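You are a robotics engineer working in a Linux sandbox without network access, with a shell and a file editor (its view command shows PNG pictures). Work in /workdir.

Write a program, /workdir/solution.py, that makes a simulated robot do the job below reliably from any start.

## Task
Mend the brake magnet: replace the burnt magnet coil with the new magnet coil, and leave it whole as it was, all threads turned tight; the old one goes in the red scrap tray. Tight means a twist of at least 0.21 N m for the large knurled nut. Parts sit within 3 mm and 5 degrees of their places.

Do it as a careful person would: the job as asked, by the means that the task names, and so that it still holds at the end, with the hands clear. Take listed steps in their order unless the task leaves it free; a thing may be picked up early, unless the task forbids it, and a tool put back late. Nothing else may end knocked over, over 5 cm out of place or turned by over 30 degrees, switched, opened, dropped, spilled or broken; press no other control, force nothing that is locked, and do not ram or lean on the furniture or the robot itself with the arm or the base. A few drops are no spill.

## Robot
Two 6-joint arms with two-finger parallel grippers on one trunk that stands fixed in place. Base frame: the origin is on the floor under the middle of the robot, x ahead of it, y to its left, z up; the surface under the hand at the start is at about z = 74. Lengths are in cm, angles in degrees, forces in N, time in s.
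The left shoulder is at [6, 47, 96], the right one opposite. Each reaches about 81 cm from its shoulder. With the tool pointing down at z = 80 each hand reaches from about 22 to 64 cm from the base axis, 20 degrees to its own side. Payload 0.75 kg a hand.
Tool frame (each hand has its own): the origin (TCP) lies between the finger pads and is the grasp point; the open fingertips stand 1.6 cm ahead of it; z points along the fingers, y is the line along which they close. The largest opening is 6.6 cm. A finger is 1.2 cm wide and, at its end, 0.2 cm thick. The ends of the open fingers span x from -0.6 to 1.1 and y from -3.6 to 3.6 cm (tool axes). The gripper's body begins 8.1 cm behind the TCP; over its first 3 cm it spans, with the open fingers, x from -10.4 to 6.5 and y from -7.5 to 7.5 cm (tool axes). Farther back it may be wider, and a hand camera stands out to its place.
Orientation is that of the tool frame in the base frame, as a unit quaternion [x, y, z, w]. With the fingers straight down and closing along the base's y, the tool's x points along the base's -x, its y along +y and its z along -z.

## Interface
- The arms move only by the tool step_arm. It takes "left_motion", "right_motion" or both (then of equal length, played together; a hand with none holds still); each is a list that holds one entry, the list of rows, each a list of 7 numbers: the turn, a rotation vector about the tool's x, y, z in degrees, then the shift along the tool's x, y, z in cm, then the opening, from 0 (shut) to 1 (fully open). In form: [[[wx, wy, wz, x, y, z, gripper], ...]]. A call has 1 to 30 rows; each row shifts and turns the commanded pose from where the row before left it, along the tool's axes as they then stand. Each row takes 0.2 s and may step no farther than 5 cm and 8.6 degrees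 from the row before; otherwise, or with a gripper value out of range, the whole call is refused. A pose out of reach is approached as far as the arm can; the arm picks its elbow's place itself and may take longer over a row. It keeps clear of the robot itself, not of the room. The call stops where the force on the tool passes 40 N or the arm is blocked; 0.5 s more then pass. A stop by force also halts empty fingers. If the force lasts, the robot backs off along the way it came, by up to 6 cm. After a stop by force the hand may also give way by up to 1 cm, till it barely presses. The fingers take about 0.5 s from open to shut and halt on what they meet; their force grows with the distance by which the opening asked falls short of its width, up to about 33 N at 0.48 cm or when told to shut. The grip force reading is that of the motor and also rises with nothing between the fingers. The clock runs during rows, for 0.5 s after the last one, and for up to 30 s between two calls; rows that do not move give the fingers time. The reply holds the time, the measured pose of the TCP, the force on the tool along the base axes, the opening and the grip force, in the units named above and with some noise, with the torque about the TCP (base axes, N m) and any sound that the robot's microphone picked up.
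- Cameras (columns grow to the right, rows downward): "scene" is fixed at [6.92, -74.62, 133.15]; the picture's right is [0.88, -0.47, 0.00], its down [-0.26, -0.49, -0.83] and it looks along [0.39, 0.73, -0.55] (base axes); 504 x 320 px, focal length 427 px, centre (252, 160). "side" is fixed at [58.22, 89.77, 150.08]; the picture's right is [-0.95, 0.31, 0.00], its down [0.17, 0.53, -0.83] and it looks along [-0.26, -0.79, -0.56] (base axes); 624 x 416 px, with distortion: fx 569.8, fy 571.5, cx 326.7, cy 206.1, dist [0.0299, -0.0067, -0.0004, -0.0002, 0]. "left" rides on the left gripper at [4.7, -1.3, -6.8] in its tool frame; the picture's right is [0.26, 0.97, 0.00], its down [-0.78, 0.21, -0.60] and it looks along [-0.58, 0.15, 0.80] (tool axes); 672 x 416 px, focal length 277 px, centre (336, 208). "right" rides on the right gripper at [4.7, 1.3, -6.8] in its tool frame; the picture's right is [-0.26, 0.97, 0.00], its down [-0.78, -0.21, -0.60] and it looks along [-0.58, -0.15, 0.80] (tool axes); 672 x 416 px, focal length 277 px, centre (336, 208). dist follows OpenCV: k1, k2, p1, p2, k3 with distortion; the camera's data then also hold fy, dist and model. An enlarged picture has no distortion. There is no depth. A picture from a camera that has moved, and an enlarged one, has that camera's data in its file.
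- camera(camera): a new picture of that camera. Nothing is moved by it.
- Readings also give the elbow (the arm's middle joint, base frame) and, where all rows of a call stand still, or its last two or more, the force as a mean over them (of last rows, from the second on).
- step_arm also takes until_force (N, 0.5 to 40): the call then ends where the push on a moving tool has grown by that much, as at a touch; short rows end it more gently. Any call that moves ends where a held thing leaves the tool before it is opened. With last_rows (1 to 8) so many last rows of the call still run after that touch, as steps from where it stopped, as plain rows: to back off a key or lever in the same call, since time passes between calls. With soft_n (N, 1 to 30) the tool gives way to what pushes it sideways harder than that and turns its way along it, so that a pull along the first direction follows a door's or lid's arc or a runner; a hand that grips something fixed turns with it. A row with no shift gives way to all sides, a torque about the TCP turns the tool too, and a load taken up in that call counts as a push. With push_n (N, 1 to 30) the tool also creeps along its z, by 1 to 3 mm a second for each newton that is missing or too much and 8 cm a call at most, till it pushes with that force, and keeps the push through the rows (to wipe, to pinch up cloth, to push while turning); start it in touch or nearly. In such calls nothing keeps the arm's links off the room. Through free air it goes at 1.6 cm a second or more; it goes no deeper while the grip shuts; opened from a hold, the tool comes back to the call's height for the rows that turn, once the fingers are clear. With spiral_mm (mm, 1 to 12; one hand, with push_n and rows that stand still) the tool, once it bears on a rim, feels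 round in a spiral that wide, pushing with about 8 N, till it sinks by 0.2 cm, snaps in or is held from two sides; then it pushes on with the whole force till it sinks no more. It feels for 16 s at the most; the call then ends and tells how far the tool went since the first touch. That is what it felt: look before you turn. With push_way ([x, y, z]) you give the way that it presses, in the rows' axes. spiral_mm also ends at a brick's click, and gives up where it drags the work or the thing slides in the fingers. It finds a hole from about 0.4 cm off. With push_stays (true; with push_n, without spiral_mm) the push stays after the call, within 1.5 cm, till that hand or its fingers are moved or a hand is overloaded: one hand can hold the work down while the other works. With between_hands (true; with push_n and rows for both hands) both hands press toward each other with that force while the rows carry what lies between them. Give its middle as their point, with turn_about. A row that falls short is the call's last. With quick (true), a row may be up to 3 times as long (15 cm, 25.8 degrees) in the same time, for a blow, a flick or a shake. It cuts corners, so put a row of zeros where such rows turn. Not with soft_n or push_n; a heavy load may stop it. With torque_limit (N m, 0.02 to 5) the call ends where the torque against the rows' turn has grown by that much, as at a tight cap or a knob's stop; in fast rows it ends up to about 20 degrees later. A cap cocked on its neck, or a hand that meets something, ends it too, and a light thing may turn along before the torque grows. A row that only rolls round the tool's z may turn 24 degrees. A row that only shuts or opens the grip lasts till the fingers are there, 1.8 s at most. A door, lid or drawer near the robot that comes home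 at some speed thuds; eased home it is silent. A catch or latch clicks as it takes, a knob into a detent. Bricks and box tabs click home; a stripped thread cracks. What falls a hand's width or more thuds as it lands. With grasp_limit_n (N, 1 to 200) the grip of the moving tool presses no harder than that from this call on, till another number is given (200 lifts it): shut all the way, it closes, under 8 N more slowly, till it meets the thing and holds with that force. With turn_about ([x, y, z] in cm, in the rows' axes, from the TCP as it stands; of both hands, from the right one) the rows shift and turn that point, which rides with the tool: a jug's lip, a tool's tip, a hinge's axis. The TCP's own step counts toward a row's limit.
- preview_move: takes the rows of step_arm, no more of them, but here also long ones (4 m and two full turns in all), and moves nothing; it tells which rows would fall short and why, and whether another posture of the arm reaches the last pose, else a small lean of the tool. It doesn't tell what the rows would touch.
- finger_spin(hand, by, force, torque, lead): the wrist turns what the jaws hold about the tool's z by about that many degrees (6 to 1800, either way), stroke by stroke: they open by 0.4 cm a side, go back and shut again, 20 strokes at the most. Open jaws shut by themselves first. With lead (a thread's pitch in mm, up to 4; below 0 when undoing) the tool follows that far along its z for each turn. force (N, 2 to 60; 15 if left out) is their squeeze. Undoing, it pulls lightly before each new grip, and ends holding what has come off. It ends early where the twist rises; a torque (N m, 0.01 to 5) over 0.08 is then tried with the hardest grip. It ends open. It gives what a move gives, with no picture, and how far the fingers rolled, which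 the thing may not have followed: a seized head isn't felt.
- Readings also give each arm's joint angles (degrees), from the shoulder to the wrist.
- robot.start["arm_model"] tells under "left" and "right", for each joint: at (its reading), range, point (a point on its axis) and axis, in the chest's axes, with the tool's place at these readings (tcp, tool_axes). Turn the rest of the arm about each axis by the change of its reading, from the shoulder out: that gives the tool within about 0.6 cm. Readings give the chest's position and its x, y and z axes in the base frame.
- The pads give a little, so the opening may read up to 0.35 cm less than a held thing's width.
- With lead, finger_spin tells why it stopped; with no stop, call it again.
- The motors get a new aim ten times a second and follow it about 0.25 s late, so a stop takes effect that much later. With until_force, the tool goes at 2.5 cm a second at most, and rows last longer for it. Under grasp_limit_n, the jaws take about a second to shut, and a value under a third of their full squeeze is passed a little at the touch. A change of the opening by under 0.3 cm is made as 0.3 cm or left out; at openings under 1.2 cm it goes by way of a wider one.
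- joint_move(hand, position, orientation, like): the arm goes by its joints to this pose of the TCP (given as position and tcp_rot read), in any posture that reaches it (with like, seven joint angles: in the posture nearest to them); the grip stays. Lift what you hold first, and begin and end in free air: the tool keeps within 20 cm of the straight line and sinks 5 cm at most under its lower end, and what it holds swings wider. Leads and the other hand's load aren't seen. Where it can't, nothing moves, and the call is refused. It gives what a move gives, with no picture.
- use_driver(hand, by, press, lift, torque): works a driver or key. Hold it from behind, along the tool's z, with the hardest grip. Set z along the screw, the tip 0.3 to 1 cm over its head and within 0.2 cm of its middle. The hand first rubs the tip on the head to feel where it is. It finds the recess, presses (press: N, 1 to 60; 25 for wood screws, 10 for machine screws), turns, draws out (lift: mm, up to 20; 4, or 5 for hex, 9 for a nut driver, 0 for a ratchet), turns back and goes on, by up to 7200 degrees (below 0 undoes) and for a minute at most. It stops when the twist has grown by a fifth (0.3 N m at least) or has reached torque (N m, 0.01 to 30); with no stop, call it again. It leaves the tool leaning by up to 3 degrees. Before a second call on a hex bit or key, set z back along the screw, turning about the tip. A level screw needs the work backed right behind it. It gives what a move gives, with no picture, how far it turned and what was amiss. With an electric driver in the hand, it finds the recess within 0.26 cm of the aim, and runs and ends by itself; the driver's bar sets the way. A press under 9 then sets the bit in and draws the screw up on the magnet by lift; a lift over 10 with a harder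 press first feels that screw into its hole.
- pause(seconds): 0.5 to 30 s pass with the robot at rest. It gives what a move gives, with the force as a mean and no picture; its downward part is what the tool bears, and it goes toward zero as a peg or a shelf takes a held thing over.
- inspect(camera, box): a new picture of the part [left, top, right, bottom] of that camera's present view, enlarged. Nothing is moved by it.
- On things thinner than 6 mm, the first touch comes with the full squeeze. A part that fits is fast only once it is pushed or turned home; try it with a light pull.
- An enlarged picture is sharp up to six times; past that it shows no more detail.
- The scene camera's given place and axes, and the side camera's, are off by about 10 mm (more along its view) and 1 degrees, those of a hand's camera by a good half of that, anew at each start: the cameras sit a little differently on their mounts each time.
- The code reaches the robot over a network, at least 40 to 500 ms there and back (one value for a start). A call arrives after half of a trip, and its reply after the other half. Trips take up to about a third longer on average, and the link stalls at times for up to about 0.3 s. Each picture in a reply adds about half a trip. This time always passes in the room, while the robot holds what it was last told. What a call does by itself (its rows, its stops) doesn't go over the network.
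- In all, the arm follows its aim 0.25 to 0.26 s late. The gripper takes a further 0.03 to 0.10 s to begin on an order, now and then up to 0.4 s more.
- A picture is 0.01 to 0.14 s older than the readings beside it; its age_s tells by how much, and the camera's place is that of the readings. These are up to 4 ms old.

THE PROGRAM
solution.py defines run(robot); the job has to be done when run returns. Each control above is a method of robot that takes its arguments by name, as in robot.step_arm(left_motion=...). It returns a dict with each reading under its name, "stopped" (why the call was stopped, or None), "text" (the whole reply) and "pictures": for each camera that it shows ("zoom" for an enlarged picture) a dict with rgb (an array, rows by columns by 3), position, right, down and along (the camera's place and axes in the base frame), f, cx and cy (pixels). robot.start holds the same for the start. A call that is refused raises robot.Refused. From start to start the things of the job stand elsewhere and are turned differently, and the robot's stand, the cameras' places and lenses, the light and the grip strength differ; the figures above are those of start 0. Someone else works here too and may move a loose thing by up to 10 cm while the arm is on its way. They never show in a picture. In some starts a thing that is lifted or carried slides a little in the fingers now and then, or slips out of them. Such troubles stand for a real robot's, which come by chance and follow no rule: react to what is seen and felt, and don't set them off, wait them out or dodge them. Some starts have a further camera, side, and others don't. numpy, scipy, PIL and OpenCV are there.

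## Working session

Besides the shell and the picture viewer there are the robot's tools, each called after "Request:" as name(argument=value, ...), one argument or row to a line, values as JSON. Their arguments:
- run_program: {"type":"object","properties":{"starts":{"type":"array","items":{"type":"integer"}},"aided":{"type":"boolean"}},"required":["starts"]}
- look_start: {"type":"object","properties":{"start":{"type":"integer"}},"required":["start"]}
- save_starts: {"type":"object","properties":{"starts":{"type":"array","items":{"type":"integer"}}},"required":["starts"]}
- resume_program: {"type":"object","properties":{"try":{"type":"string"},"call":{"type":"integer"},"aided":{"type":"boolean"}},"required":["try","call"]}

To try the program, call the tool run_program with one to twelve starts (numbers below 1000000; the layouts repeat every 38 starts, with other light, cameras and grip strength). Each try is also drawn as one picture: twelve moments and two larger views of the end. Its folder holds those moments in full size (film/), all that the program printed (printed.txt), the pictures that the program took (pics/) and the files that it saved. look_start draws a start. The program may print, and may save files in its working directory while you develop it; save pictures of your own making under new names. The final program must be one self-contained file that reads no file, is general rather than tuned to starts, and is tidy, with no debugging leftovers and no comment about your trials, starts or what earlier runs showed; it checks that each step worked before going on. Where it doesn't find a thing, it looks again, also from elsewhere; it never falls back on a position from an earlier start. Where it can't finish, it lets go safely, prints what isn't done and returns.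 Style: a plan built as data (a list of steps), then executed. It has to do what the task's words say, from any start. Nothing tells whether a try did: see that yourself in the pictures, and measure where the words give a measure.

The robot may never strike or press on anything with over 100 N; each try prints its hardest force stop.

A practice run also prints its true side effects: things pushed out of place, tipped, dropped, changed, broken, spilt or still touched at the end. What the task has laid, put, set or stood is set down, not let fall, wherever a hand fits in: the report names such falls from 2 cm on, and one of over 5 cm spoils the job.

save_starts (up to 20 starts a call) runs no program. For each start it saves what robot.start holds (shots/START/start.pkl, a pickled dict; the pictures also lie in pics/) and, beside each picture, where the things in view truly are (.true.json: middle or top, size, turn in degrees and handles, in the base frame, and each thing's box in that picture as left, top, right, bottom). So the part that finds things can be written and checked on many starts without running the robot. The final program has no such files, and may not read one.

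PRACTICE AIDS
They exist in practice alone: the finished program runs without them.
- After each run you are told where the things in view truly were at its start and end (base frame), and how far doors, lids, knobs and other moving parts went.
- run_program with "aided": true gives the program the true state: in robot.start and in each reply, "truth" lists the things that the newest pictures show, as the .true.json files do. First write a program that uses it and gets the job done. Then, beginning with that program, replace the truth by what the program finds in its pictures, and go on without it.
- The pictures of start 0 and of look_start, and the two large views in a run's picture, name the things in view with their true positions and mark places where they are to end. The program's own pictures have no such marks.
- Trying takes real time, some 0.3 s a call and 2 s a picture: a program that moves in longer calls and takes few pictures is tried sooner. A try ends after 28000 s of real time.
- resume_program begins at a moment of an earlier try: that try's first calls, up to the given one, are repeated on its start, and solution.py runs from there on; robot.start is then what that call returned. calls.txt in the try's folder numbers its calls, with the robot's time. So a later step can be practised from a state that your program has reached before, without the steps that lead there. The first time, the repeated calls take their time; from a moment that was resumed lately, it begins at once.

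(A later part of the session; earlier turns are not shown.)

Request:
run_program(
  starts=[3,35],
  aided=true,
)

```text
start 3: the program ran to its end; ended at 200 s after 95 calls; force stops 0; side effects: none; picture: runs/014_start3/film.png
truly, at the start (base frame, cm): brake magnet frame middle [37.0, -9.5, 78.7], turned -83.0 degrees; new magnet coil middle [43.4, -26.6, 76.5], turned -94.0 degrees; yoke plate middle [38.5, -9.3, 81.8], turned -83.0 degrees; large knurled nut middle [37.0, -9.5, 83.4], turned -83.0 degrees; burnt magnet coil middle [37.0, -9.5, 78.7], turned -83.0 degrees; scrap top [39.5, 17.0, 74.4], turned -90.0 degrees; red scrap tray middle [39.5, 17.0, 75.5], turned -90.0 degrees; leaflet middle [58.8, -7.5, 87.3], turned -89.0 degrees
truly, at the end (base frame, cm): brake magnet frame middle [36.8, -9.5, 78.7], turned -81.0 degrees; new magnet coil middle [43.4, -26.6, 76.5], turned -94.0 degrees; yoke plate middle [43.0, -40.1, 74.5], turned -88.0 degrees; large knurled nut middle [32.7, -34.1, 75.0], turned 50.0 degrees; burnt magnet coil middle [27.0, 5.7, 76.5], turned -17.0 degrees; scrap top [39.5, 17.0, 74.4], turned -90.0 degrees; red scrap tray middle [39.5, 17.0, 75.5], turned -90.0 degrees; leaflet middle [58.8, -7.5, 87.3], turned -89.0 degrees; tied wire hank middle [62.6, 34.0, 74.6], turned -110.0 degrees
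over the bench
11@24 plan ===== knurled nut > bench right lean 0 turn 45 [ 33. -34.]
13@38 confirm magnet frame r 1 m0.71/0.71/785 [36.87 -9.47] 5.6 T[37.0, -9.5, 78.7] -83.0 0
15@40 confirm magnet frame r 1 m0.70/0.70/623 [36.82 -9.49] 5.5 T[37.0, -9.5, 78.7] -83.0 0
20@48 settle 0.13 miss [-0.05 -0.16 -0.1 ]
31@80 comes_off False z 85.07
35@90 comes_off False z 85.05
39@101 comes_off False z 85.33
43@111 comes_off False z 85.48
47@122 comes_off True z 86.03
50@130 check_hold m0.57/0.57/77 [ 0.05 -0.    2.16] [-0.05 -0.   -0.06] [ 0.1  -0.57  0.  ] rel [ -6.23 -23.9    3.66] tilt 1.0 yaw 23.9 T[32.9, -33.9, 78.6] 49.0 1
52@133 lower True to 0.00 rel [ -6.37 -24.04  -0.02] tilt 0.3 yaw 24.0
55@136 confirm knurled nut r 1 m0.65/0.65/105 [ 32.66 -34.03] 29.5 T[32.7, -34.1, 75.0] 50.0 0
Done: take off the nut
55@136 plan ===== yoke plate > bench right lean 0 turn 0 [ 42. -40.]
57@141 confirm magnet frame r 1 m0.80/0.80/601 [36.72 -9.36] 6.7 T[36.8, -9.5, 78.7] -81.0 0
59@143 confirm magnet frame r 1 m0.77/0.77/481 [36.76 -9.4 ] 6.8 T[36.8, -9.5, 78.7] -81.0 0
66@154 check_hold m0.71/0.71/174 [ 1.29  0.    1.88] [ 0.11  0.    0.  ] [ 0.03  0.19 -0.33] rel [  1.13 -30.81   3.44] tilt 1.0 yaw -7.0 T[43.0, -39.9, 77.8] -88.0 1
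69@158 lower True to 0.00 rel [  1.29 -31.     0.08] tilt 0.4 yaw -7.0
72@161 confirm yoke plate r 1 m0.77/0.77/190 [ 41.53 -40.02] -0.1 T[43.0, -40.1, 74.5] -88.0 0
Done: take off the yoke plate
72@161 plan ===== burnt coil > bench right lean 7 turn 25 [ 37.   4.]
74@166 confirm magnet frame r 1 m0.66/0.66/597 [36.86 -9.43] 6.5 T[36.8, -9.5, 78.7] -81.0 0
76@168 confirm magnet frame r 1 m0.58/0.58/501 [36.87 -9.44] 6.8 T[36.8, -9.5, 78.7] -81.0 0
83@178 settle 0.5 miss [-0.17 -0.   -0.65]
85@182 check_hold m0.50/0.50/202 [ 0.1  -0.    4.24] [ 0.42 -0.    0.08] [ 0.07 -6.71  0.  ] rel [  1.78  13.58   3.27] tilt 6.3 yaw 83.9 T[37.0, 4.0, 79.8] -21.0 5
87@185 lower True to 0.00 rel [  1.83  13.47   0.12] tilt 0.3 yaw 83.3
90@188 confirm burnt coil r 1 m0.61/0.61/197 [ 36.98   4.07] 90.0 T[37.0, 4.1, 76.5] -22.0 0
90@188 plan ===== burnt coil > scrap tray left lean 0 turn 180 
93@198 confirm burnt coil l 1 m0.79/0.79/223 [ 37.63   4.12] 90.0 T[37.0, 4.1, 76.5] -22.0 0
95@200 confirm burnt coil l 0 m0.04/0.00/221 [ 37.63   4.12] 90.0 T[27.6, 5.6, 76.5] -17.0 1
Stopped, because the burnt coil is not where it was. Not done: put the burnt coil in the scrap tray; fit the new coil; refit the yoke plate; screw the nut on tight; take the hands clear

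start 35: the program ran to its end; ended at 83 s after 37 calls; force stops 0; side effects: none; picture: runs/014_start35/film.png
truly, at the start (base frame, cm): brake magnet frame middle [47.1, -4.1, 78.7], turned -128.0 degrees; new magnet coil middle [53.6, -32.0, 76.5], turned -70.0 degrees; yoke plate middle [48.3, -5.1, 81.8], turned -128.0 degrees; large knurled nut middle [47.1, -4.1, 83.4], turned -128.0 degrees; burnt magnet coil middle [47.1, -4.1, 78.7], turned -128.0 degrees; scrap top [49.5, 17.0, 74.4], turned -90.0 degrees; red scrap tray middle [49.5, 17.0, 75.5], turned -90.0 degrees; leaflet middle [70.3, -20.3, 87.3], turned -94.0 degrees
truly, at the end (base frame, cm): brake magnet frame middle [47.1, -4.1, 78.7], turned -128.0 degrees; new magnet coil middle [53.6, -32.0, 76.5], turned -70.0 degrees; yoke plate middle [48.3, -5.1, 81.8], turned -128.0 degrees; large knurled nut middle [47.1, -4.1, 83.8], turned 77.0 degrees; burnt magnet coil middle [47.1, -4.1, 78.7], turned -128.0 degrees; scrap top [49.5, 17.0, 74.4], turned -90.0 degrees; red scrap tray middle [49.5, 17.0, 75.5], turned -90.0 degrees; leaflet middle [70.3, -20.3, 87.3], turned -94.0 degrees
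9@15 spot magnet frame True [47.3  -3.43] -36.1 T[47.1, -4.1, 78.7] -128.0 0
11@24 spot magnet frame True [47.05 -3.62] -35.6 T[47.1, -4.1, 78.7] -128.0 0
11@24 confirm magnet frame l 0 m1.00/0.00/21 [47.34 -2.42] -36.6 T[47.1, -4.1, 78.7] -128.0 0
11@24 spot scrap tray True [ 50.28  17.25] -177.9 T[49.5, 17.0, 75.5] -90.0 0
11@24 spot new coil True [ 54.66 -31.46] -0.0 T[53.6, -32.0, 76.5] -70.0 0
11@24 confirm new coil l 0 m0.08/0.08/54 [ 54.63 -31.89] -0.0 T[53.6, -32.0, 76.5] -70.0 0
11@24 confirm new coil l 0 m0.00/0.00/0 [ 54.62 -31.46] -0.0 T[53.6, -32.0, 76.5] -70.0 0
Done: look over the bench
11@24 plan ===== knurled nut > bench right lean 0 turn 90 [ 47. -20.]
13@39 confirm magnet frame r 1 m0.75/0.75/653 [47.28 -3.82] -37.8 T[47.1, -4.1, 78.7] -128.0 0
15@41 confirm magnet frame r 1 m0.60/0.60/558 [47.22 -3.89] -37.7 T[47.1, -4.1, 78.7] -128.0 0
21@50 settle 0.13 miss [ 0.26  0.25  0.16]
27@61 settle 0.13 miss [ 0.18  0.12  0.41]
37@84 settle 0.13 miss [ 0.19  0.16  0.58]
Stopped, because the fingers do not get round the nut. Not done: take off the nut; take off the yoke plate; put the burnt coil in the scrap tray; fit the new coil; refit the yoke plate; screw the nut on tight; take the hands clear
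```

```bash
cd /workdir && cat build.sh && wc -l src/*.py
```

```text
#!/bin/bash
cd /workdir
case "$1" in
 final) cat src/[a-h]_*.py > solution.py;;
 dev) cat src/[a-h]_*.py src/y_dev.py > solution.py;;
 *) cat src/[a-h]_*.py "$1" src/y_dev.py > solution.py;;
esac
python3 -m py_compile solution.py
   81 src/a_base.py
  128 src/b_parts.py
  155 src/c_vision.py
  202 src/d_arm.py
  134 src/e_view.py
  396 src/f_job.py
   73 src/y_dev.py
 1169 total
```

```bash
cd /workdir && cat src/a_base.py src/b_parts.py
```

```text
"""Mend the brake magnet: nut off, yoke plate off, coils swapped, plate and nut back on.

The arm's readings are a few degrees off, so every grasp and every fit is steered by the hand
camera: edge models of the parts are fitted to its pictures, which also calibrates the arm.
Lengths are in cm and angles in radians unless a name or a call says degrees.
"""
from dataclasses import dataclass, replace

import cv2
import numpy as np
from numpy.linalg import inv, norm
from scipy import ndimage
from scipy.spatial.transform import Rotation

DEG = np.pi / 180
BENCH_Z = 74.0
FULL_OPENING = 6.6
TIP = 1.6  # the fingertips stand this far ahead of the TCP


class Trouble(Exception):
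    """A step could not be done, or its check failed."""


# ---------------------------------------------------------------- geometry

def pose(position=(0, 0, 0), turn=(0, 0, 0)):
    """A 4 x 4 pose from a position and a rotation vector or matrix."""
    m = np.eye(4)
    turn = np.array(turn, float)
    m[:3, :3] = turn if turn.ndim == 2 else cv2.Rodrigues(turn)[0]
    m[:3, 3] = position
    return m


def upright(x, y, z, yaw=0.0):
    return pose((x, y, z), (0, 0, yaw))


def spun(m, angle):
    return m @ pose(turn=(0, 0, angle))


def lifted(m, height):
    return pose((0, 0, height)) @ m


def axes_pose(position, columns):
    u, _, v = np.linalg.svd(np.array(columns, float).T)
    return pose(position, u @ v)


def moved(m, points):
    return np.asarray(points, float) @ m[:3, :3].T + m[:3, 3]


def turn_of(m):
    return Rotation.from_matrix(m[:3, :3]).as_rotvec()


def yaw_of(m):
    return np.arctan2(m[1, 0], m[0, 0])


def tilt_of(m):
    return np.arccos(np.clip(m[2, 2], -1, 1))


def wrap(angle):
    return (angle + np.pi) % (2 * np.pi) - np.pi


def heading(angle):
    return np.array([np.cos(angle), np.sin(angle)])


def tool_pose(position, yaw, lean=0.0):
    """Fingers down, closing across the heading yaw, and leaning out along it."""
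    return upright(*position, yaw) @ pose(turn=(0, np.pi - lean, 0))


# ---------------------------------------------------------------- shapes of the parts

class Box:
    def __init__(self, x, y, z):
        self.low, self.high = np.array([x, y, z], float).T

    def outline(self, eye):
        for k in range(3):
            for i in (self.low, self.high):
                for j in (self.low, self.high):
                    a = np.roll([self.low[k], i[(k + 1) % 3], j[(k + 2) % 3]], k)
                    yield line(a, a + np.eye(3)[k] * (self.high - self.low))

    def span(self, start, way):
        """Where rays enter and leave the body."""
        a, b = (self.low + 0.02 - start) / way, (self.high - 0.02 - start) / way
        return np.minimum(a, b).max(1), np.maximum(a, b).min(1)


class Cylinder:
    def __init__(self, radius, z, x=0.0):
        self.radius, self.z, self.centre = radius, z, np.array([x, 0.0])

    def outline(self, eye):
        for z in self.z:
            yield circle(self.centre, self.radius, z)
        away = eye[:2] - self.centre
        if norm(away) > self.radius:
            for side in (-1, 1):
                angle = np.arctan2(away[1], away[0]) + side * np.arccos(self.radius / norm(away))
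                foot = self.centre + self.radius * heading(angle)
                yield line([*foot, self.z[0]], [*foot, self.z[1]])

    def span(self, start, way):
        off = start[:, :2] - self.centre
        a, b = (way[:, :2] ** 2).sum(1), (off * way[:, :2]).sum(1)
        root = np.sqrt(b * b - a * ((off ** 2).sum(1) - (self.radius - 0.02) ** 2))
        ends = (np.add(self.z, (0.02, -0.02))[:, None] - start[:, 2]) / way[:, 2]
        return np.maximum((-b - root) / a, ends.min(0)), np.minimum((root - b) / a, ends.max(0))


class Marks:
    """Edges that hide nothing, such as the rim of a bore."""

    def __init__(self, *curves):
        self.curves = curves

    def outline(self, eye):
        return self.curves

    def span(self, start, way):
        return np.ones(len(start)), np.zeros(len(start))


def line(a, b, spacing=0.2):
    """Points along an edge, each with the edge's direction."""
    a, way = np.array(a, float), np.subtract(b, a)
    count = max(1, round(norm(way) / spacing))
    points = a + np.outer(np.arange(count) + 0.5, way / count)
    return np.c_[points, np.tile(way / norm(way), (count, 1))]


def circle(centre, radius, z):
    count = int(20 + 16 * radius)
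    c, s = heading(np.arange(count) * 2 * np.pi / count)
    return np.c_[centre[0] + radius * c, centre[1] + radius * s, z + 0 * c, -s, c, 0 * c]


def rim(radius, z, x=0.0):
    return Marks(circle((x, 0), radius, z))


def finger_edges(opening):
    """The outlines of both fingertips in the tool frame."""
    edges = (((-0.17, 0.01, 1.45), (-1.19, 0.30, -1.4)), ((0.90, 0.29, 1.38), (1.34, 1.25, -0.8)),
             ((0.0, 0.0, TIP), (0.73, 0.0, TIP)))
    return [Marks(*(line(*(np.add(ends, (0, opening / 2, 0)) * (1, side, 1)), spacing=0.1)
                    for ends in edges for side in (-1, 1)))]


# Points round one finger (y from its pad), and points round the whole open hand, in the tool frame.
FINGER_HULL = np.array([(-0.2, -0.08, 1.7), (0.95, -0.08, 1.7), (0.95, 0.3, 1.7), (1.6, 1.6, -1.4),
                        (2.4, 3.2, -3.0), (2.4, 0.4, -3.0), (-2.3, 0.5, -4.4), (0.0, 9.0, -3.0)])
HAND_HULL = np.array([(x, side * y, z) for side in (-1, 1) for x, y, z in (
    (0.4, 3.6, 1.6), (1.5, 4.9, -1.4), (-1.2, 4.9, -1.4), (2.4, 6.5, -3), (-2.3, 6.5, -4), (4, 2, -4.5),
    (7, 2.5, -5.5), (6.5, 6, -8.1), (0, 7.5, -8.1), (-6, 6, -8.1), (-10.4, 3, -8.1))])


# ---------------------------------------------------------------- the things of the job

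@dataclass(frozen=True, eq=False)
class Part:
    """Its origin lies at its underside, on the stud's axis; x points to the dowel pin."""
    name: str
    shapes: list
    colour: tuple  # mean and spread of log(R/G), log(B/G), log(G), counted from the bench's colour
    face: tuple  # inner radius, outer radius and height of a ring on top that shows the colour
    discs: tuple  # (x, radius, height) of upright cylinders that take up its room
    round: bool = False
    seat: float = 0.0  # its height on the frame
    width: float = 0.0  # between the fingers
    touch: tuple = ()  # a point of the part, and the point of the tool that is brought to it
    play: tuple = (0,)  # degrees by which the hand may be turned from the frame's x when it sits there


ANY_TURN = tuple(range(0, 360, 15))
STUD_TOP, PITCH, TRAY_FLOOR = 9.5, 0.15, 0.4
BENCH_COLOUR = ((0, 0, 0), (0.11, 0.08, 0.6))

FRAME = Part("magnet frame",
             [Box((-5.5, 5.5), (-6.47, 6.47), (0, 2.2)), Box((3.45, 4.85), (-2.25, 2.25), (2.2, 7.35)),
              Cylinder(0.9, (2.2, 7.05)), Cylinder(0.5, (7.38, 9.42))],
             ((0.09, -0.13, -0.1), (0.08, 0.06, 0.5)), (0, 5.4, 2.2), ((0, 8.5, 2.2), (0, 2.6, 10.5), (4.1, 2.5, 8.4)))
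TRAY = Part("scrap tray", [Box((-6.5, 6.5), (-7.5, 7.5), (0, 3))],
            ((1.03, -0.27, -0.3), (0.3, 0.25, 0.7)), (0, 6.5, 1.5), ((0, 9.0, 3.0),))
NUT = Part("knurled nut", [Cylinder(0.94, (0, 0.87)), Cylinder(1.57, (0.87, 2.01)), rim(0.5, 2.01)],
           ((0.46, -1.15, 0.2), (0.25, 0.4, 0.8)), (0.5, 1.57, 2.01), ((0, 1.6, 2.0),),
           round=True, seat=8.41, width=3.05, touch=((0, 0, 2.1), (0, 0, 0)), play=ANY_TURN)
PLATE = Part("yoke plate", [Box((-2.19, 5.29), (-2, 2), (0, 1.03)), rim(0.54, 1.03), rim(0.32, 1.03, x=4.1)],
             ((0.25, -0.26, 0.05), (0.12, 0.12, 0.45)), (0.54, 2.0, 1.03), ((1.55, 4.2, 1.0),),
             seat=7.38, width=3.95, touch=((0.8, 0, 0.28), (0.6, 0, TIP)))
NEW_COIL = Part("new coil", [Cylinder(2.59, (0, 0.3)), Cylinder(2.42, (0.3, 4.72)), Cylinder(2.59, (4.72, 5.02)),
                             rim(1.01, 5.02)],
                ((0.23, -0.28, 0.8), (0.18, 0.18, 0.35)), (1.01, 2.59, 5.02), ((0, 2.6, 5.0),),
                round=True, seat=2.2, width=5.0, touch=((0, 0, 4.3), (0, 0, 0)), play=(-25, 0, 25, 155, 180, 205))
BURNT_COIL = replace(NEW_COIL, name="burnt coil", colour=((0.36, -0.34, -0.6), (0.16, 0.16, 0.5)))
```

```bash
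cd /workdir && cat src/c_vision.py
```

```text
# ---------------------------------------------------------------- fitting shapes to a picture

class Picture:
    """A pinhole picture. Poses of things are given in its camera's frame."""

    def __init__(self, data):
        self.rgb, self.f = np.asarray(data["rgb"]), data["f"]
        self.centre = np.array([data["cx"], data["cy"]]) - 0.5
        self.size = np.array(self.rgb.shape[1::-1])
        self.camera = axes_pose(data["position"], [data[k] for k in ("right", "down", "along")])
        self.covered = np.zeros(self.rgb.shape[:2], np.uint8)
        self.log = cv2.GaussianBlur(np.log(self.rgb.astype(np.float32) + 25), (0, 0), 0.9)
        self.edge_maps = {}

    def project(self, points):
        return points[..., :2] / np.maximum(points[..., 2:], 0.3) * self.f + self.centre

    def shows(self, pixels, margin=4):
        inside = ((pixels > margin) & (pixels < self.size - 1 - margin)).all(-1)
        column, row = np.clip(pixels, 0, self.size - 1).astype(int).T
        return inside & (self.covered[row, column] == 0)

    def cover(self, points):
        hull = cv2.convexHull(self.project(points).round().astype(np.int32))
        cv2.fillConvexPoly(self.covered, hull, 1)

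    def colours(self, pixels):
        """log(R/G), log(B/G) and log(G) at some pixels."""
        column, row = np.clip(pixels + 0.5, 0, self.size - 1).astype(int).T
        return np.log(np.exp(self.log[row, column]) - 20) @ np.array([[1, 0, 0], [-1, -1, 1], [0, 1, 0]])

    def edge_map(self, blur):
        """For eight directions, how surely an edge that faces that way passes each pixel."""
        if not self.edge_maps:
            gx, gy = (weighted(cv2.Sobel(self.log, -1, i, 1 - i, scale=1 / 8)) for i in (1, 0))
            xx, xy, yy = (cv2.blur((a * b).sum(2), (3, 3)) for a, b in ((gx, gx), (gx, gy), (gy, gy)))
            maps = []
            for c, s in heading(np.arange(8) * np.pi / 8).T.tolist():
                across = np.sqrt(np.maximum(c * c * xx + 2 * c * s * xy + s * s * yy, 0))
                along = np.sqrt(np.maximum(xx + yy - across ** 2, 0))
                excess = np.maximum(across - 2 * along, 0)
                maps.append(excess / (excess + 0.012))
            self.edge_maps[0] = np.array(maps)
        if blur not in self.edge_maps:
            self.edge_maps[blur] = np.array([cv2.GaussianBlur(m, (0, 0), blur) for m in self.edge_maps[0]])
        return self.edge_maps[blur]

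    def nearest_edges(self, pixels, normals, reach):
        """Offset along each normal to the nearest clear edge, and how clear that edge is."""
        steps = np.arange(-reach - 1, reach + 2)
        profile = 0
        for shift in range(-2, 3):
            start = pixels + shift * normals[:, ::-1] * (-1, 1)
            grid = (start[:, None] + steps[:, None] * normals[:, None]).astype(np.float32)
            profile = profile + cv2.remap(self.log, grid, None, cv2.INTER_LINEAR,
                                          borderMode=cv2.BORDER_REPLICATE) / 5
        slope = norm(weighted((profile[:, 2:] - profile[:, :-2]) / 2), axis=2)
        before, at, after = slope[:, :-2], slope[:, 1:-1], slope[:, 2:]
        steps = steps[2:-2]
        merit = ((at >= before) & (at > after)) * np.minimum(at, 0.05) * np.exp(-1.4 * (steps / reach) ** 2)
        best = np.arange(len(pixels)), merit.argmax(1)
        fine = (before - after)[best] / np.minimum(2 * (before - 2 * at + after)[best], -1e-9)
        clarity = (merit[best] > 0) * np.clip((at[best] - 0.007) / 0.02, 0, 1)
        return steps[best[1]] + np.clip(fine, -0.5, 0.5), clarity


def weighted(gradient):
    """Colour steps count for more than steps in brightness, which shadows make too."""
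    return gradient - 0.42 * gradient.mean(-1, keepdims=True)


def visible_edges(picture, place, bodies, others=()):
    """Edge points in view: (points, pixels, normals).

    bodies are (shapes, pose) in the frame that place takes to the camera's; others are
    (shapes, pose) in the camera's frame and only hide things.
    """
    edges = []
    for shapes, at in bodies:
        eye = inv(place @ at)[:3, 3]
        own = np.vstack([curve for shape in shapes for curve in shape.outline(eye)])
        edges.append(np.c_[moved(at, own[:, :3]), own[:, 3:] @ at[:3, :3].T])
    points, ways = np.hsplit(np.vstack(edges), 2)
    seen = moved(place, points)
    pixels = picture.project(seen)
    along = picture.project(moved(place, points + 0.01 * ways)) - pixels
    length = norm(along, axis=1)
    keep = (seen[:, 2] > 1) & picture.shows(pixels) & (length * seen[:, 2] > 0.003 * picture.f)
    with np.errstate(all="ignore"):
        for shapes, at in [(shapes, place @ at) for shapes, at in bodies] + list(others):
            start = moved(inv(at), seen)
            for shape in shapes:
                enter, leave = shape.span(start, inv(at)[:3, 3] - start)
                keep &= ~((enter < leave) & (leave > 0) & (enter < 1))
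    return points[keep], pixels[keep], along[keep, ::-1] * (-1, 1) / length[keep, None]


class Fit:
    """Fits the pose place(x) of some bodies to a picture, x being normal with a given spread."""

    def __init__(self, picture, place, covariance, bodies, others=()):
        self.picture, self.place, self.bodies, self.others = picture, place, bodies, others
        self.root = np.linalg.cholesky(covariance)
        self.count = len(covariance)
        self.x, self.covariance, self.match, self.points = np.zeros(self.count), covariance, 0.0, 0

    def linearise(self, z):
        points, pixels, normals = visible_edges(self.picture, self.place(self.root @ z), self.bodies, self.others)
        nudged = [self.picture.project(moved(self.place(self.root @ (z + step)), points))
                  for step in 1e-3 * np.eye(self.count)]
        return pixels, normals, np.stack([(p - pixels) / 1e-3 for p in nudged], -1)

    def guesses(self):
        """Rough fits, the best first, from an annealed random search: (score, z)."""
        pixels, normals, motion = self.linearise(np.zeros(self.count))
        if len(pixels) < 20:
            return []
        pixels, normals, motion = (a[::len(pixels) // 150 + 1] for a in (pixels, normals, motion))
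        facing = np.round(np.arctan2(normals[:, 1], normals[:, 0]) * 8 / np.pi).astype(int) % 8
        flat = motion.reshape(-1, self.count)
        random = np.random.default_rng(0)
        z = random.normal(size=(3000, self.count))
        for blur in (5, 5, 2.5, 2.5, 1, 1):
            at = np.clip(pixels + (z @ flat.T).reshape(len(z), -1, 2) + 0.5, 0, self.picture.size - 1).astype(int)
            score = self.picture.edge_map(blur)[facing, at[..., 1], at[..., 0]].mean(1) - 0.002 * (z * z).sum(1)
            order = np.argsort(-score)[:30]
            best = list(zip(score[order], z[order]))
            spread = np.linalg.cholesky(inv(flat.T @ flat / len(pixels) / blur ** 2 + 4 * np.eye(self.count)))
            z = np.vstack([z[order], np.repeat(z[order], 30, 0) + random.normal(size=(900, self.count)) @ spread.T * 0.6])
        return best

    def refine(self, z):
        for reach in (6, 4, 3, 3):
            pixels, normals, motion = self.linearise(z)
            if len(pixels) < 20:
                return
            slope = np.einsum("nc,nck->nk", normals, motion)
            offset, clarity = self.picture.nearest_edges(pixels, normals, reach)
            step = np.zeros(self.count)
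            for width in np.geomspace(reach / 2, 0.8, 5):
                weight = clarity / (1 + ((slope @ step - offset) / width) ** 2) ** 2 / 2
                information = slope.T @ (weight[:, None] * slope) + np.eye(self.count)
                step = np.linalg.solve(information, slope.T @ (weight * offset) - z)
            z = z + step
        match = np.mean(clarity * (abs(slope @ step - offset) < 0.9))
        if match > self.match:
            self.x, self.match, self.points = self.root @ z, match, len(pixels)
            self.covariance = self.root @ inv(information) @ self.root.T

    def solve(self):
        for _, z in self.guesses()[:30:15] + [(0, np.zeros(self.count))]:
            self.refine(z)
        return self
```

```bash
cd /workdir && cat src/d_arm.py
```

```text
# ---------------------------------------------------------------- one arm with its camera

JOINTS = [0, 1, 3, 4, 5, 6]  # the third reading is not a joint of this arm
OFFSET_SPREAD = np.array([0.8, 0.7, 1.0, 2.5, 2.5, 2.5]) * DEG  # of true joint angles about the readings
FINE_ELBOW, COARSE_ELBOW = 18 * DEG, 29 * DEG  # the straightest that the arm follows in short and in long rows
WRIST = (0, 0, -20)  # in the tool frame
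WRIST_REACH = 60.4  # from the shoulder
TRAVEL_Z = BENCH_Z + 17  # with the TCP this high, whatever it holds passes over the magnet


class Arm:
    def __init__(self, robot, name):
        self.robot, self.name = robot, name
        start, model = robot.start, robot.start["arm_model"][name]
        chest = axes_pose(start["chest position"], start["chest axes"])
        self.zero = np.array(model["at"])[JOINTS] * DEG
        self.pivots = moved(chest, np.array(model["point"])[JOINTS])
        axes = np.array(model["axis"])[JOINTS] @ chest[:3, :3].T
        self.axes = axes / norm(axes, axis=1, keepdims=True)
        self.zero_tool = chest @ axes_pose(model["tcp"], model["tool_axes"])
        self.shoulder = self.pivots[1]
        self.side = side = np.sign(self.shoulder[1])
        self.drawn_mount = axes_pose((4.73, -1.265 * side, -6.8), [
            (0.256 * side, 0.967, 0), (-0.776, 0.206 * side, -0.5965), (-0.5765, 0.153 * side, 0.803)])
        self.offsets, self.offsets_covariance = np.zeros(6), np.diag(OFFSET_SPREAD ** 2)
        # How far the command must lead each joint to drive it backward, and forward.
        self.lead = np.array([[-0.2, -1.4, -0.4, 0.2, -0.3, -0.1], [0.1, 0.1, 0.6, 0.3, 0.2, 0.1]]) * DEG
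        self.grip = 1.0
        self.held, self.hold = None, None  # a part, and its pose in the tool frame
        self.bench_colour = None
        self.read(start)
        self.command, self.adrift = self.forward(self.joints), False  # a row out of reach shifts the command
        self.first_picture = Picture(start["pictures"][name])
        self.mount = self.find_mount(self.first_picture)  # the camera in the tool frame

    # ------------------------------------------------------------ kinematics

    def forward(self, joints, with_jacobian=False):
        m, axes, pivots = np.eye(4), [], []
        for axis, pivot, angle in zip(self.axes, self.pivots, joints - self.zero):
            axes.append(m[:3, :3] @ axis)
            pivots.append(moved(m, pivot))
            turn = cv2.Rodrigues(axis * angle)[0]
            m = m @ pose(pivot - turn @ pivot, turn)
        m = m @ self.zero_tool
        if with_jacobian:
            return m, np.vstack([np.transpose(axes), np.cross(axes, m[:3, 3] - np.array(pivots)).T])
        return m

    def shortfall(self, goal, joints, lever):
        """The way left to a goal and its Jacobian, a turn counting as a shift at the end of a lever."""
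        m, jacobian = self.forward(joints, True)
        jacobian[:3] *= lever
        return np.r_[lever * turn_of(goal @ inv(m)), goal[:3, 3] - m[:3, 3]], jacobian

    def inverse(self, goal, joints, elbow=FINE_ELBOW):
        """The readings at which the tool is truly at the goal; beyond reach it leans out to it."""
        joints = joints.copy()
        for _ in range(60):
            error, jacobian = self.shortfall(goal, joints + self.offsets, 6)
            step = np.linalg.solve(jacobian.T @ jacobian + 0.05 * np.eye(6), jacobian.T @ error)
            if joints[2] <= elbow and joints[2] + step[2] < elbow:
                step = np.linalg.lstsq(jacobian * (1, 1, 0, 1, 1, 1), error, rcond=1e-4)[0]
            joints += step * min(1, 0.3 / (abs(step).max() + 1e-12))
            joints[2] = max(joints[2], elbow)
            if abs(step).max() < 1e-5:
                break
        return joints

    def bearing(self, tool):
        x, y, _ = moved(tool, WRIST) - self.shoulder
        return np.arctan2(y, x)

    def twist(self, tool):
        """How far the hand is rolled from facing away from the shoulder."""
        return wrap(self.bearing(tool) - np.arctan2(-tool[0, 1], tool[1, 1]))

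    def stretch(self, tool):
        return norm(moved(tool, WRIST) - self.shoulder)

    def refine(self, joints, measured):
        """Takes rounded joint readings, bettered by the tool's pose as read with them."""
        error, jacobian = self.shortfall(measured, joints, 10)
        self.joints = joints + np.linalg.solve(jacobian.T @ jacobian + 10 * np.eye(6), jacobian.T @ error)

    def read(self, reply):
        measured = pose(reply[self.name + "_position"], Rotation.from_quat(reply[self.name + "_tcp_rot"]).as_matrix())
        self.refine(np.array(reply[self.name + "_joint angles"])[JOINTS] * DEG, measured)
        self.opening = reply[self.name + "_gripper_width"]
        self.torque = -measured[:3, 2] @ reply[self.name + "_ft_torque"]  # against tightening
        return reply

    @property
    def tool(self):
        """Where the tool truly is, as far as the pictures have told."""
        return self.forward(self.joints + self.offsets)

    # ------------------------------------------------------------ motion

    def play(self, rows, **options):
        """Runs rows at the present grip; tells why they were stopped, if they were."""
        rows = [[*map(float, row), self.grip] for row in rows]
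        for first in range(0, len(rows), 30):
            reply = self.read(self.robot.step_arm(**{self.name + "_motion": [rows[first:first + 30]]}, **options))
            if reply["stopped"]:
                self.command = self.forward(self.joints)
                return reply["stopped"]
            self.adrift |= "out of reach" in reply["text"]
        return None

    def go(self, *goals, pace=2.5, learn=True, elbow=FINE_ELBOW):
        """Moves straight through true poses, leading each joint by its friction."""
        rows, wanted = [], self.joints
        for goal in goals:
            before, wanted = wanted, self.inverse(goal, wanted, elbow)
            way = np.sign(wanted - before) * (abs(wanted - before) > 0.03 * DEG)
            lead = np.where(way == 0, self.lead.mean(0), np.where(way > 0, self.lead[1], self.lead[0]))
            ordered = wanted + lead
            step, self.command = inv(self.command) @ self.forward(ordered), self.forward(ordered)
            turn, shift = turn_of(step), step[:3, 3]
            straightening = np.clip(min(before[2], 45 * DEG) - wanted[2], 0, None) * (wanted[2] < 35 * DEG)
            count = int(max(norm(shift) / pace, norm(turn) / (8 * DEG), straightening / (2.5 * DEG))) + 1
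            rows += [np.r_[turn / DEG, moved(pose(turn=-turn * k / count), shift)] / count for k in range(count)]
        stopped = self.play(rows + [STILL])
        if stopped:
            raise Trouble(f"the {self.name} arm {stopped}")
        if learn and not self.adrift:
            surplus = np.clip(ordered - self.joints - lead, -0.5 * DEG, 0.5 * DEG)
            self.lead += 0.7 * surplus * [way < 0, way > 0]

    def settle(self, goal, within, point=(0, 0, TIP), tries=6):
        """Corrects until the given point of the tool is as near its goal as it can get; returns the miss."""
        best = self.forward(self.inverse(goal, self.joints) + self.offsets)
        for _ in range(tries):
            miss = moved(self.tool, point) - moved(best, point)
            askew = norm(turn_of(best @ inv(self.tool))) > 0.4 * DEG + within / 10
            if norm(miss[:2]) < within and abs(miss[2]) < 0.08 + within and not askew:
                break
            self.go(goal)
        return moved(self.tool, point) - moved(goal, point)

    def travel(self, goal):
        """Up, across and down, turning the hand the way round that its wrist allows."""
        start = self.tool
        swing = self.bearing(goal) - self.twist(goal) - self.bearing(start) + self.twist(start)
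        up, over = (lifted(m, max(0, TRAVEL_Z - m[2, 3])) for m in (start, goal))
        middle = pose((up[:3, 3] + over[:3, 3]) / 2, (pose(turn=(0, 0, swing / 2)) @ start)[:3, :3])
        self.go(up, middle, over, goal, pace=3.5, elbow=COARSE_ELBOW)
        if self.adrift:
            self.anchor()

    def anchor(self):
        """Sets the commanded pose outright."""
        goal = self.forward(self.joints + (0, -1 * DEG, 2 * DEG, 0, 0, 0))
        self.read(self.robot.joint_move(hand=self.name, position=goal[:3, 3].tolist(),
                                        orientation=Rotation.from_matrix(goal[:3, :3]).as_quat().tolist()))
        self.command, self.adrift = goal, False

    def set_opening(self, width):
        self.grip = min(1.0, width / FULL_OPENING)
        self.play([STILL] * 2)

    def roll(self, angle, opening, pace=23 * DEG, **options):
        """Sets the opening and turns the tool about its own axis; a positive angle tightens."""
        waits = 2 * (self.grip != opening / FULL_OPENING)
        self.grip, self.command = opening / FULL_OPENING, spun(self.command, angle)
        count = int(abs(angle) / pace) + 1
        return self.play([STILL] * waits + [(0, 0, angle / count / DEG, 0, 0, 0)] * count, **options)

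    # ------------------------------------------------------------ sight

    def find_mount(self, picture):
        """Finds how the camera sits on the hand from the outlines of the fingers."""
        fingers = [(finger_edges(self.opening), np.eye(4))]
        spread = np.diag(np.r_[[0.45] * 3, [0.5 * DEG] * 3] ** 2)
        fits = [Fit(picture, lambda x, ahead=ahead: inv(self.drawn_mount @ pose(x[:3] + (0, 0, ahead), x[3:])),
                    spread, fingers).solve() for ahead in (-1.2, -0.6, 0, 0.6, 1.2)]
        best = max(fits, key=lambda fit: fit.match)
        return inv(best.place(best.x))

    def look(self, around=None):
        """A picture from the hand; enlarged on the given points of the base frame, if any."""
        if around is None:
            data = self.robot.camera(camera=self.name)["pictures"][self.name]
        else:
            size = self.first_picture.size
            pixels = self.first_picture.project(moved(inv(self.tool @ self.mount), around))
            low, high = np.clip([pixels.min(0) - 15, pixels.max(0) + 15], 0, size)
            half = np.clip(((high - low) / size).max(), 0.4, 1) * size / 2
            middle = np.clip((low + high) / 2, half, size - half)
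            box = np.r_[middle - half, middle + half].round().astype(int).tolist()
            data = self.robot.inspect(camera=self.name, box=box)["pictures"]["zoom"]
        picture = Picture(data)
        self.refine(self.joints, picture.camera @ inv(self.drawn_mount))
        for side in (-1, 1):
            picture.cover(moved(inv(self.mount), (FINGER_HULL + (0, self.opening / 2, 0)) * (1, side, 1)))
        return View(self, picture)


STILL = (0,) * 6
```

```bash
cd /workdir && cat src/e_view.py
```

```text
# ---------------------------------------------------------------- finding things on the bench

CELL = 0.5
GRID = np.stack(np.mgrid[8:80:CELL, -60:60:CELL], -1)


class View:
    """A hand camera's picture, with the arm's posture at the time."""

    def __init__(self, arm, picture):
        self.arm, self.picture, self.joints = arm, picture, arm.joints
        self.hiding = [(arm.held.shapes, inv(arm.mount) @ arm.hold)] if arm.held else []
        if arm.bench_colour is None:
            pixels, shown = self.level(0)
            colours = picture.colours(pixels[shown & (abs(GRID - (40, 0)) < (14, 45)).all(-1).ravel()])
            blueness = colours[:, 1] - colours[:, 0]
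            arm.bench_colour = np.median(colours[blueness > np.percentile(blueness, 90) - 0.15], 0)

    def camera(self, change=0):
        return self.arm.forward(self.joints + self.arm.offsets + change) @ self.arm.mount

    def level(self, height):
        """The pixels of the grid's cells at a height over the bench, and which of them are in view."""
        cells = GRID.reshape(-1, 2)
        points = moved(inv(self.camera()), np.c_[cells, np.full(len(cells), BENCH_Z + height)])
        pixels = self.picture.project(points)
        return pixels, self.picture.shows(pixels) & (points[:, 2] > 1)

    def likeness(self, pixels, colour):
        off = (self.picture.colours(pixels) - self.arm.bench_colour - colour[0]) / colour[1]
        return np.exp(-(off ** 2).sum(1) / 2)

    def from_above(self, colour, height=0.0):
        """A map of where a colour shows, were it at that height."""
        pixels, shown = self.level(height)
        return (shown * self.likeness(pixels, colour)).reshape(GRID.shape[:2])

    def candidates(self, part, lift):
        """Places where a ring of the part's colour and size shows: (score, x and y)."""
        inner, outer, height = part.face
        likeness = self.from_above(part.colour, lift + height)
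        distance = np.hypot(*np.mgrid[-8:8.1:CELL, -8:8.1:CELL])
        rings = [(distance >= a) & (distance < b) for a, b in ((0, 0.7 * inner), (inner, outer), (outer + 0.4, outer + 1.5))]
        bore, face, around = (cv2.filter2D(likeness, -1, ring / max(ring.sum(), 1)) for ring in rings)
        score = face * (1 - 0.8 * bore) * (1 - 0.6 * around)
        peaks = (score == ndimage.maximum_filter(score, int(3 * outer / CELL))) & (score > 0.15)
        return zip(score[peaks], GRID[peaks])

    def fit_standing(self, stack, near, spread):
        """Fits parts that stand on each other near a pose, and the arm's offsets with them.

        stack lists (part, height); spread is that of the place and of the yaw.
        """
        def where(x):
            return spun(upright(*(near[:2, 3] + x[6:8]), near[2, 3], yaw_of(near)), x[8])

        covariance = np.diag(np.r_[[0.06 * DEG] * 3, [0.15 * DEG] * 3, spread[0], spread[0], spread[1], 0.04] ** 2)
        covariance[:6, :6] += self.arm.offsets_covariance
        fit = Fit(self.picture, lambda x: inv(self.camera(x[:6])) @ lifted(where(x), x[9]), covariance,
                  [(part.shapes, pose((0, 0, lift))) for part, lift in stack], self.hiding).solve()
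        fit.pose = where(fit.x)
        fit.merit = fit.match * (fit.points > 40 and self.shows_colour(*stack[-1], fit.place(fit.x)))
        return fit

    def fit_loose(self, part, near, spread, others=()):
        """Fits all of a part's pose near one in the camera's frame; spread is along and about its axes."""
        fit = Fit(self.picture, lambda x: near @ pose(x[:3], x[3:]), np.diag(np.square(spread)),
                  [(part.shapes, np.eye(4))], others).solve()
        fit.pose = fit.place(fit.x)
        fit.merit = fit.match * (fit.points > 30 and self.shows_colour(part, 0, fit.pose, others))
        return fit

    def shows_colour(self, part, lift, place, others=None):
        inner, outer, height = part.face
        ring = [([rim(0.35 * inner + 0.65 * outer, lift + height)], np.eye(4))]
        pixels = visible_edges(self.picture, place, ring, self.hiding if others is None else others)[1]
        return len(pixels) < 8 or np.percentile(self.likeness(pixels, part.colour), 65) > 0.15

    def search(self, stack, place):
        """The best fit of a stack of parts near a place, however it is turned."""
        yaws = [0] if stack[0][0].round else np.arange(12) * np.pi / 6
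        return max((self.fit_standing(stack, upright(*place, BENCH_Z, yaw), (1.5, 10 * DEG)) for yaw in yaws),
                   key=lambda fit: fit.merit)

    def adopt(self, fit):
        """Takes over the arm's offsets from a fit of standing parts; returns their pose."""
        self.arm.offsets, self.arm.offsets_covariance = self.arm.offsets + fit.x[:6], fit.covariance[:6, :6]
        return fit.pose


SURE, LIKELY = 0.55, 0.4  # shares of a part's edges that must be found: anywhere, or where it is expected


class Bench:
    """What room there is on the bench, from views that show its bare top."""

    def __init__(self, views, known):
        bare = np.max([view.from_above(BENCH_COLOUR) for view in views], 0) > 0.3
        patches, _ = ndimage.label(ndimage.binary_opening(ndimage.binary_closing(bare), iterations=2))
        sizes = np.bincount(patches.ravel())
        bare = (patches > 0) & (sizes[patches] > sizes[1:].max() / 5)
        top = np.zeros(bare.shape, np.uint8)
        cv2.fillConvexPoly(top, cv2.convexHull(cv2.findNonZero(bare.astype(np.uint8))), 1)
        self.inset = ndimage.distance_transform_edt(np.pad(top, 1), CELL)[1:-1, 1:-1]
        for x, y, radius, _ in known:
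            bare |= norm(GRID - (x, y), axis=-1) < radius + 1.5
        # Whatever else hides the top is taken to rise steeply from its outline.
        depth = ndimage.distance_transform_edt(~bare, CELL)
        hidden = (~bare & (self.inset > 2))[::2, ::2]
        self.clutter = np.c_[GRID[::2, ::2][hidden], np.full(hidden.sum(), 0.5), 2 + 2.7 * depth[::2, ::2][hidden]]

    def room(self, tool, known):
        """The least gap between the open hand and anything on the bench."""
        x, y, radius, height = np.vstack([self.clutter, known]).T
        px, py, pz = moved(tool, HAND_HULL).T[:, :, None]
        return np.maximum(np.hypot(px - x, py - y) - radius, pz - BENCH_Z - height).min()

    def free_spot(self, known, shoulders, near):
        """A roomy place on the bench within reach from the shoulders."""
        cells, inset = GRID[::2, ::2].reshape(-1, 2), self.inset[::2, ::2].ravel()
        usable = (inset > 5.5) & (norm(cells, axis=1) > 26)
        cells, inset = cells[usable], inset[usable]
        x, y, radius, height = np.vstack([self.clutter, known]).T
        gap = (np.hypot(cells[:, :1] - x, cells[:, 1:] - y) - radius - np.clip(height - 3, 0, 6) / 2).min(1)
        score = np.minimum(gap, 9) + np.minimum(gap, 4) + 0.4 * np.minimum(inset, 9) - 0.05 * norm(cells - near, axis=1)
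        for shoulder in shoulders:
            distance = norm(cells - shoulder[:2], axis=1)
            score -= 0.4 * np.maximum(distance - 56, 0) + 5 * np.maximum(distance - 65, 0) + np.maximum(30 - distance, 0)
        score[gap < 3.5] = -np.inf
        if score.max(initial=-np.inf) == -np.inf:
            raise Trouble("there is no free place on the bench")
        return upright(*cells[score.argmax()], BENCH_Z)
```

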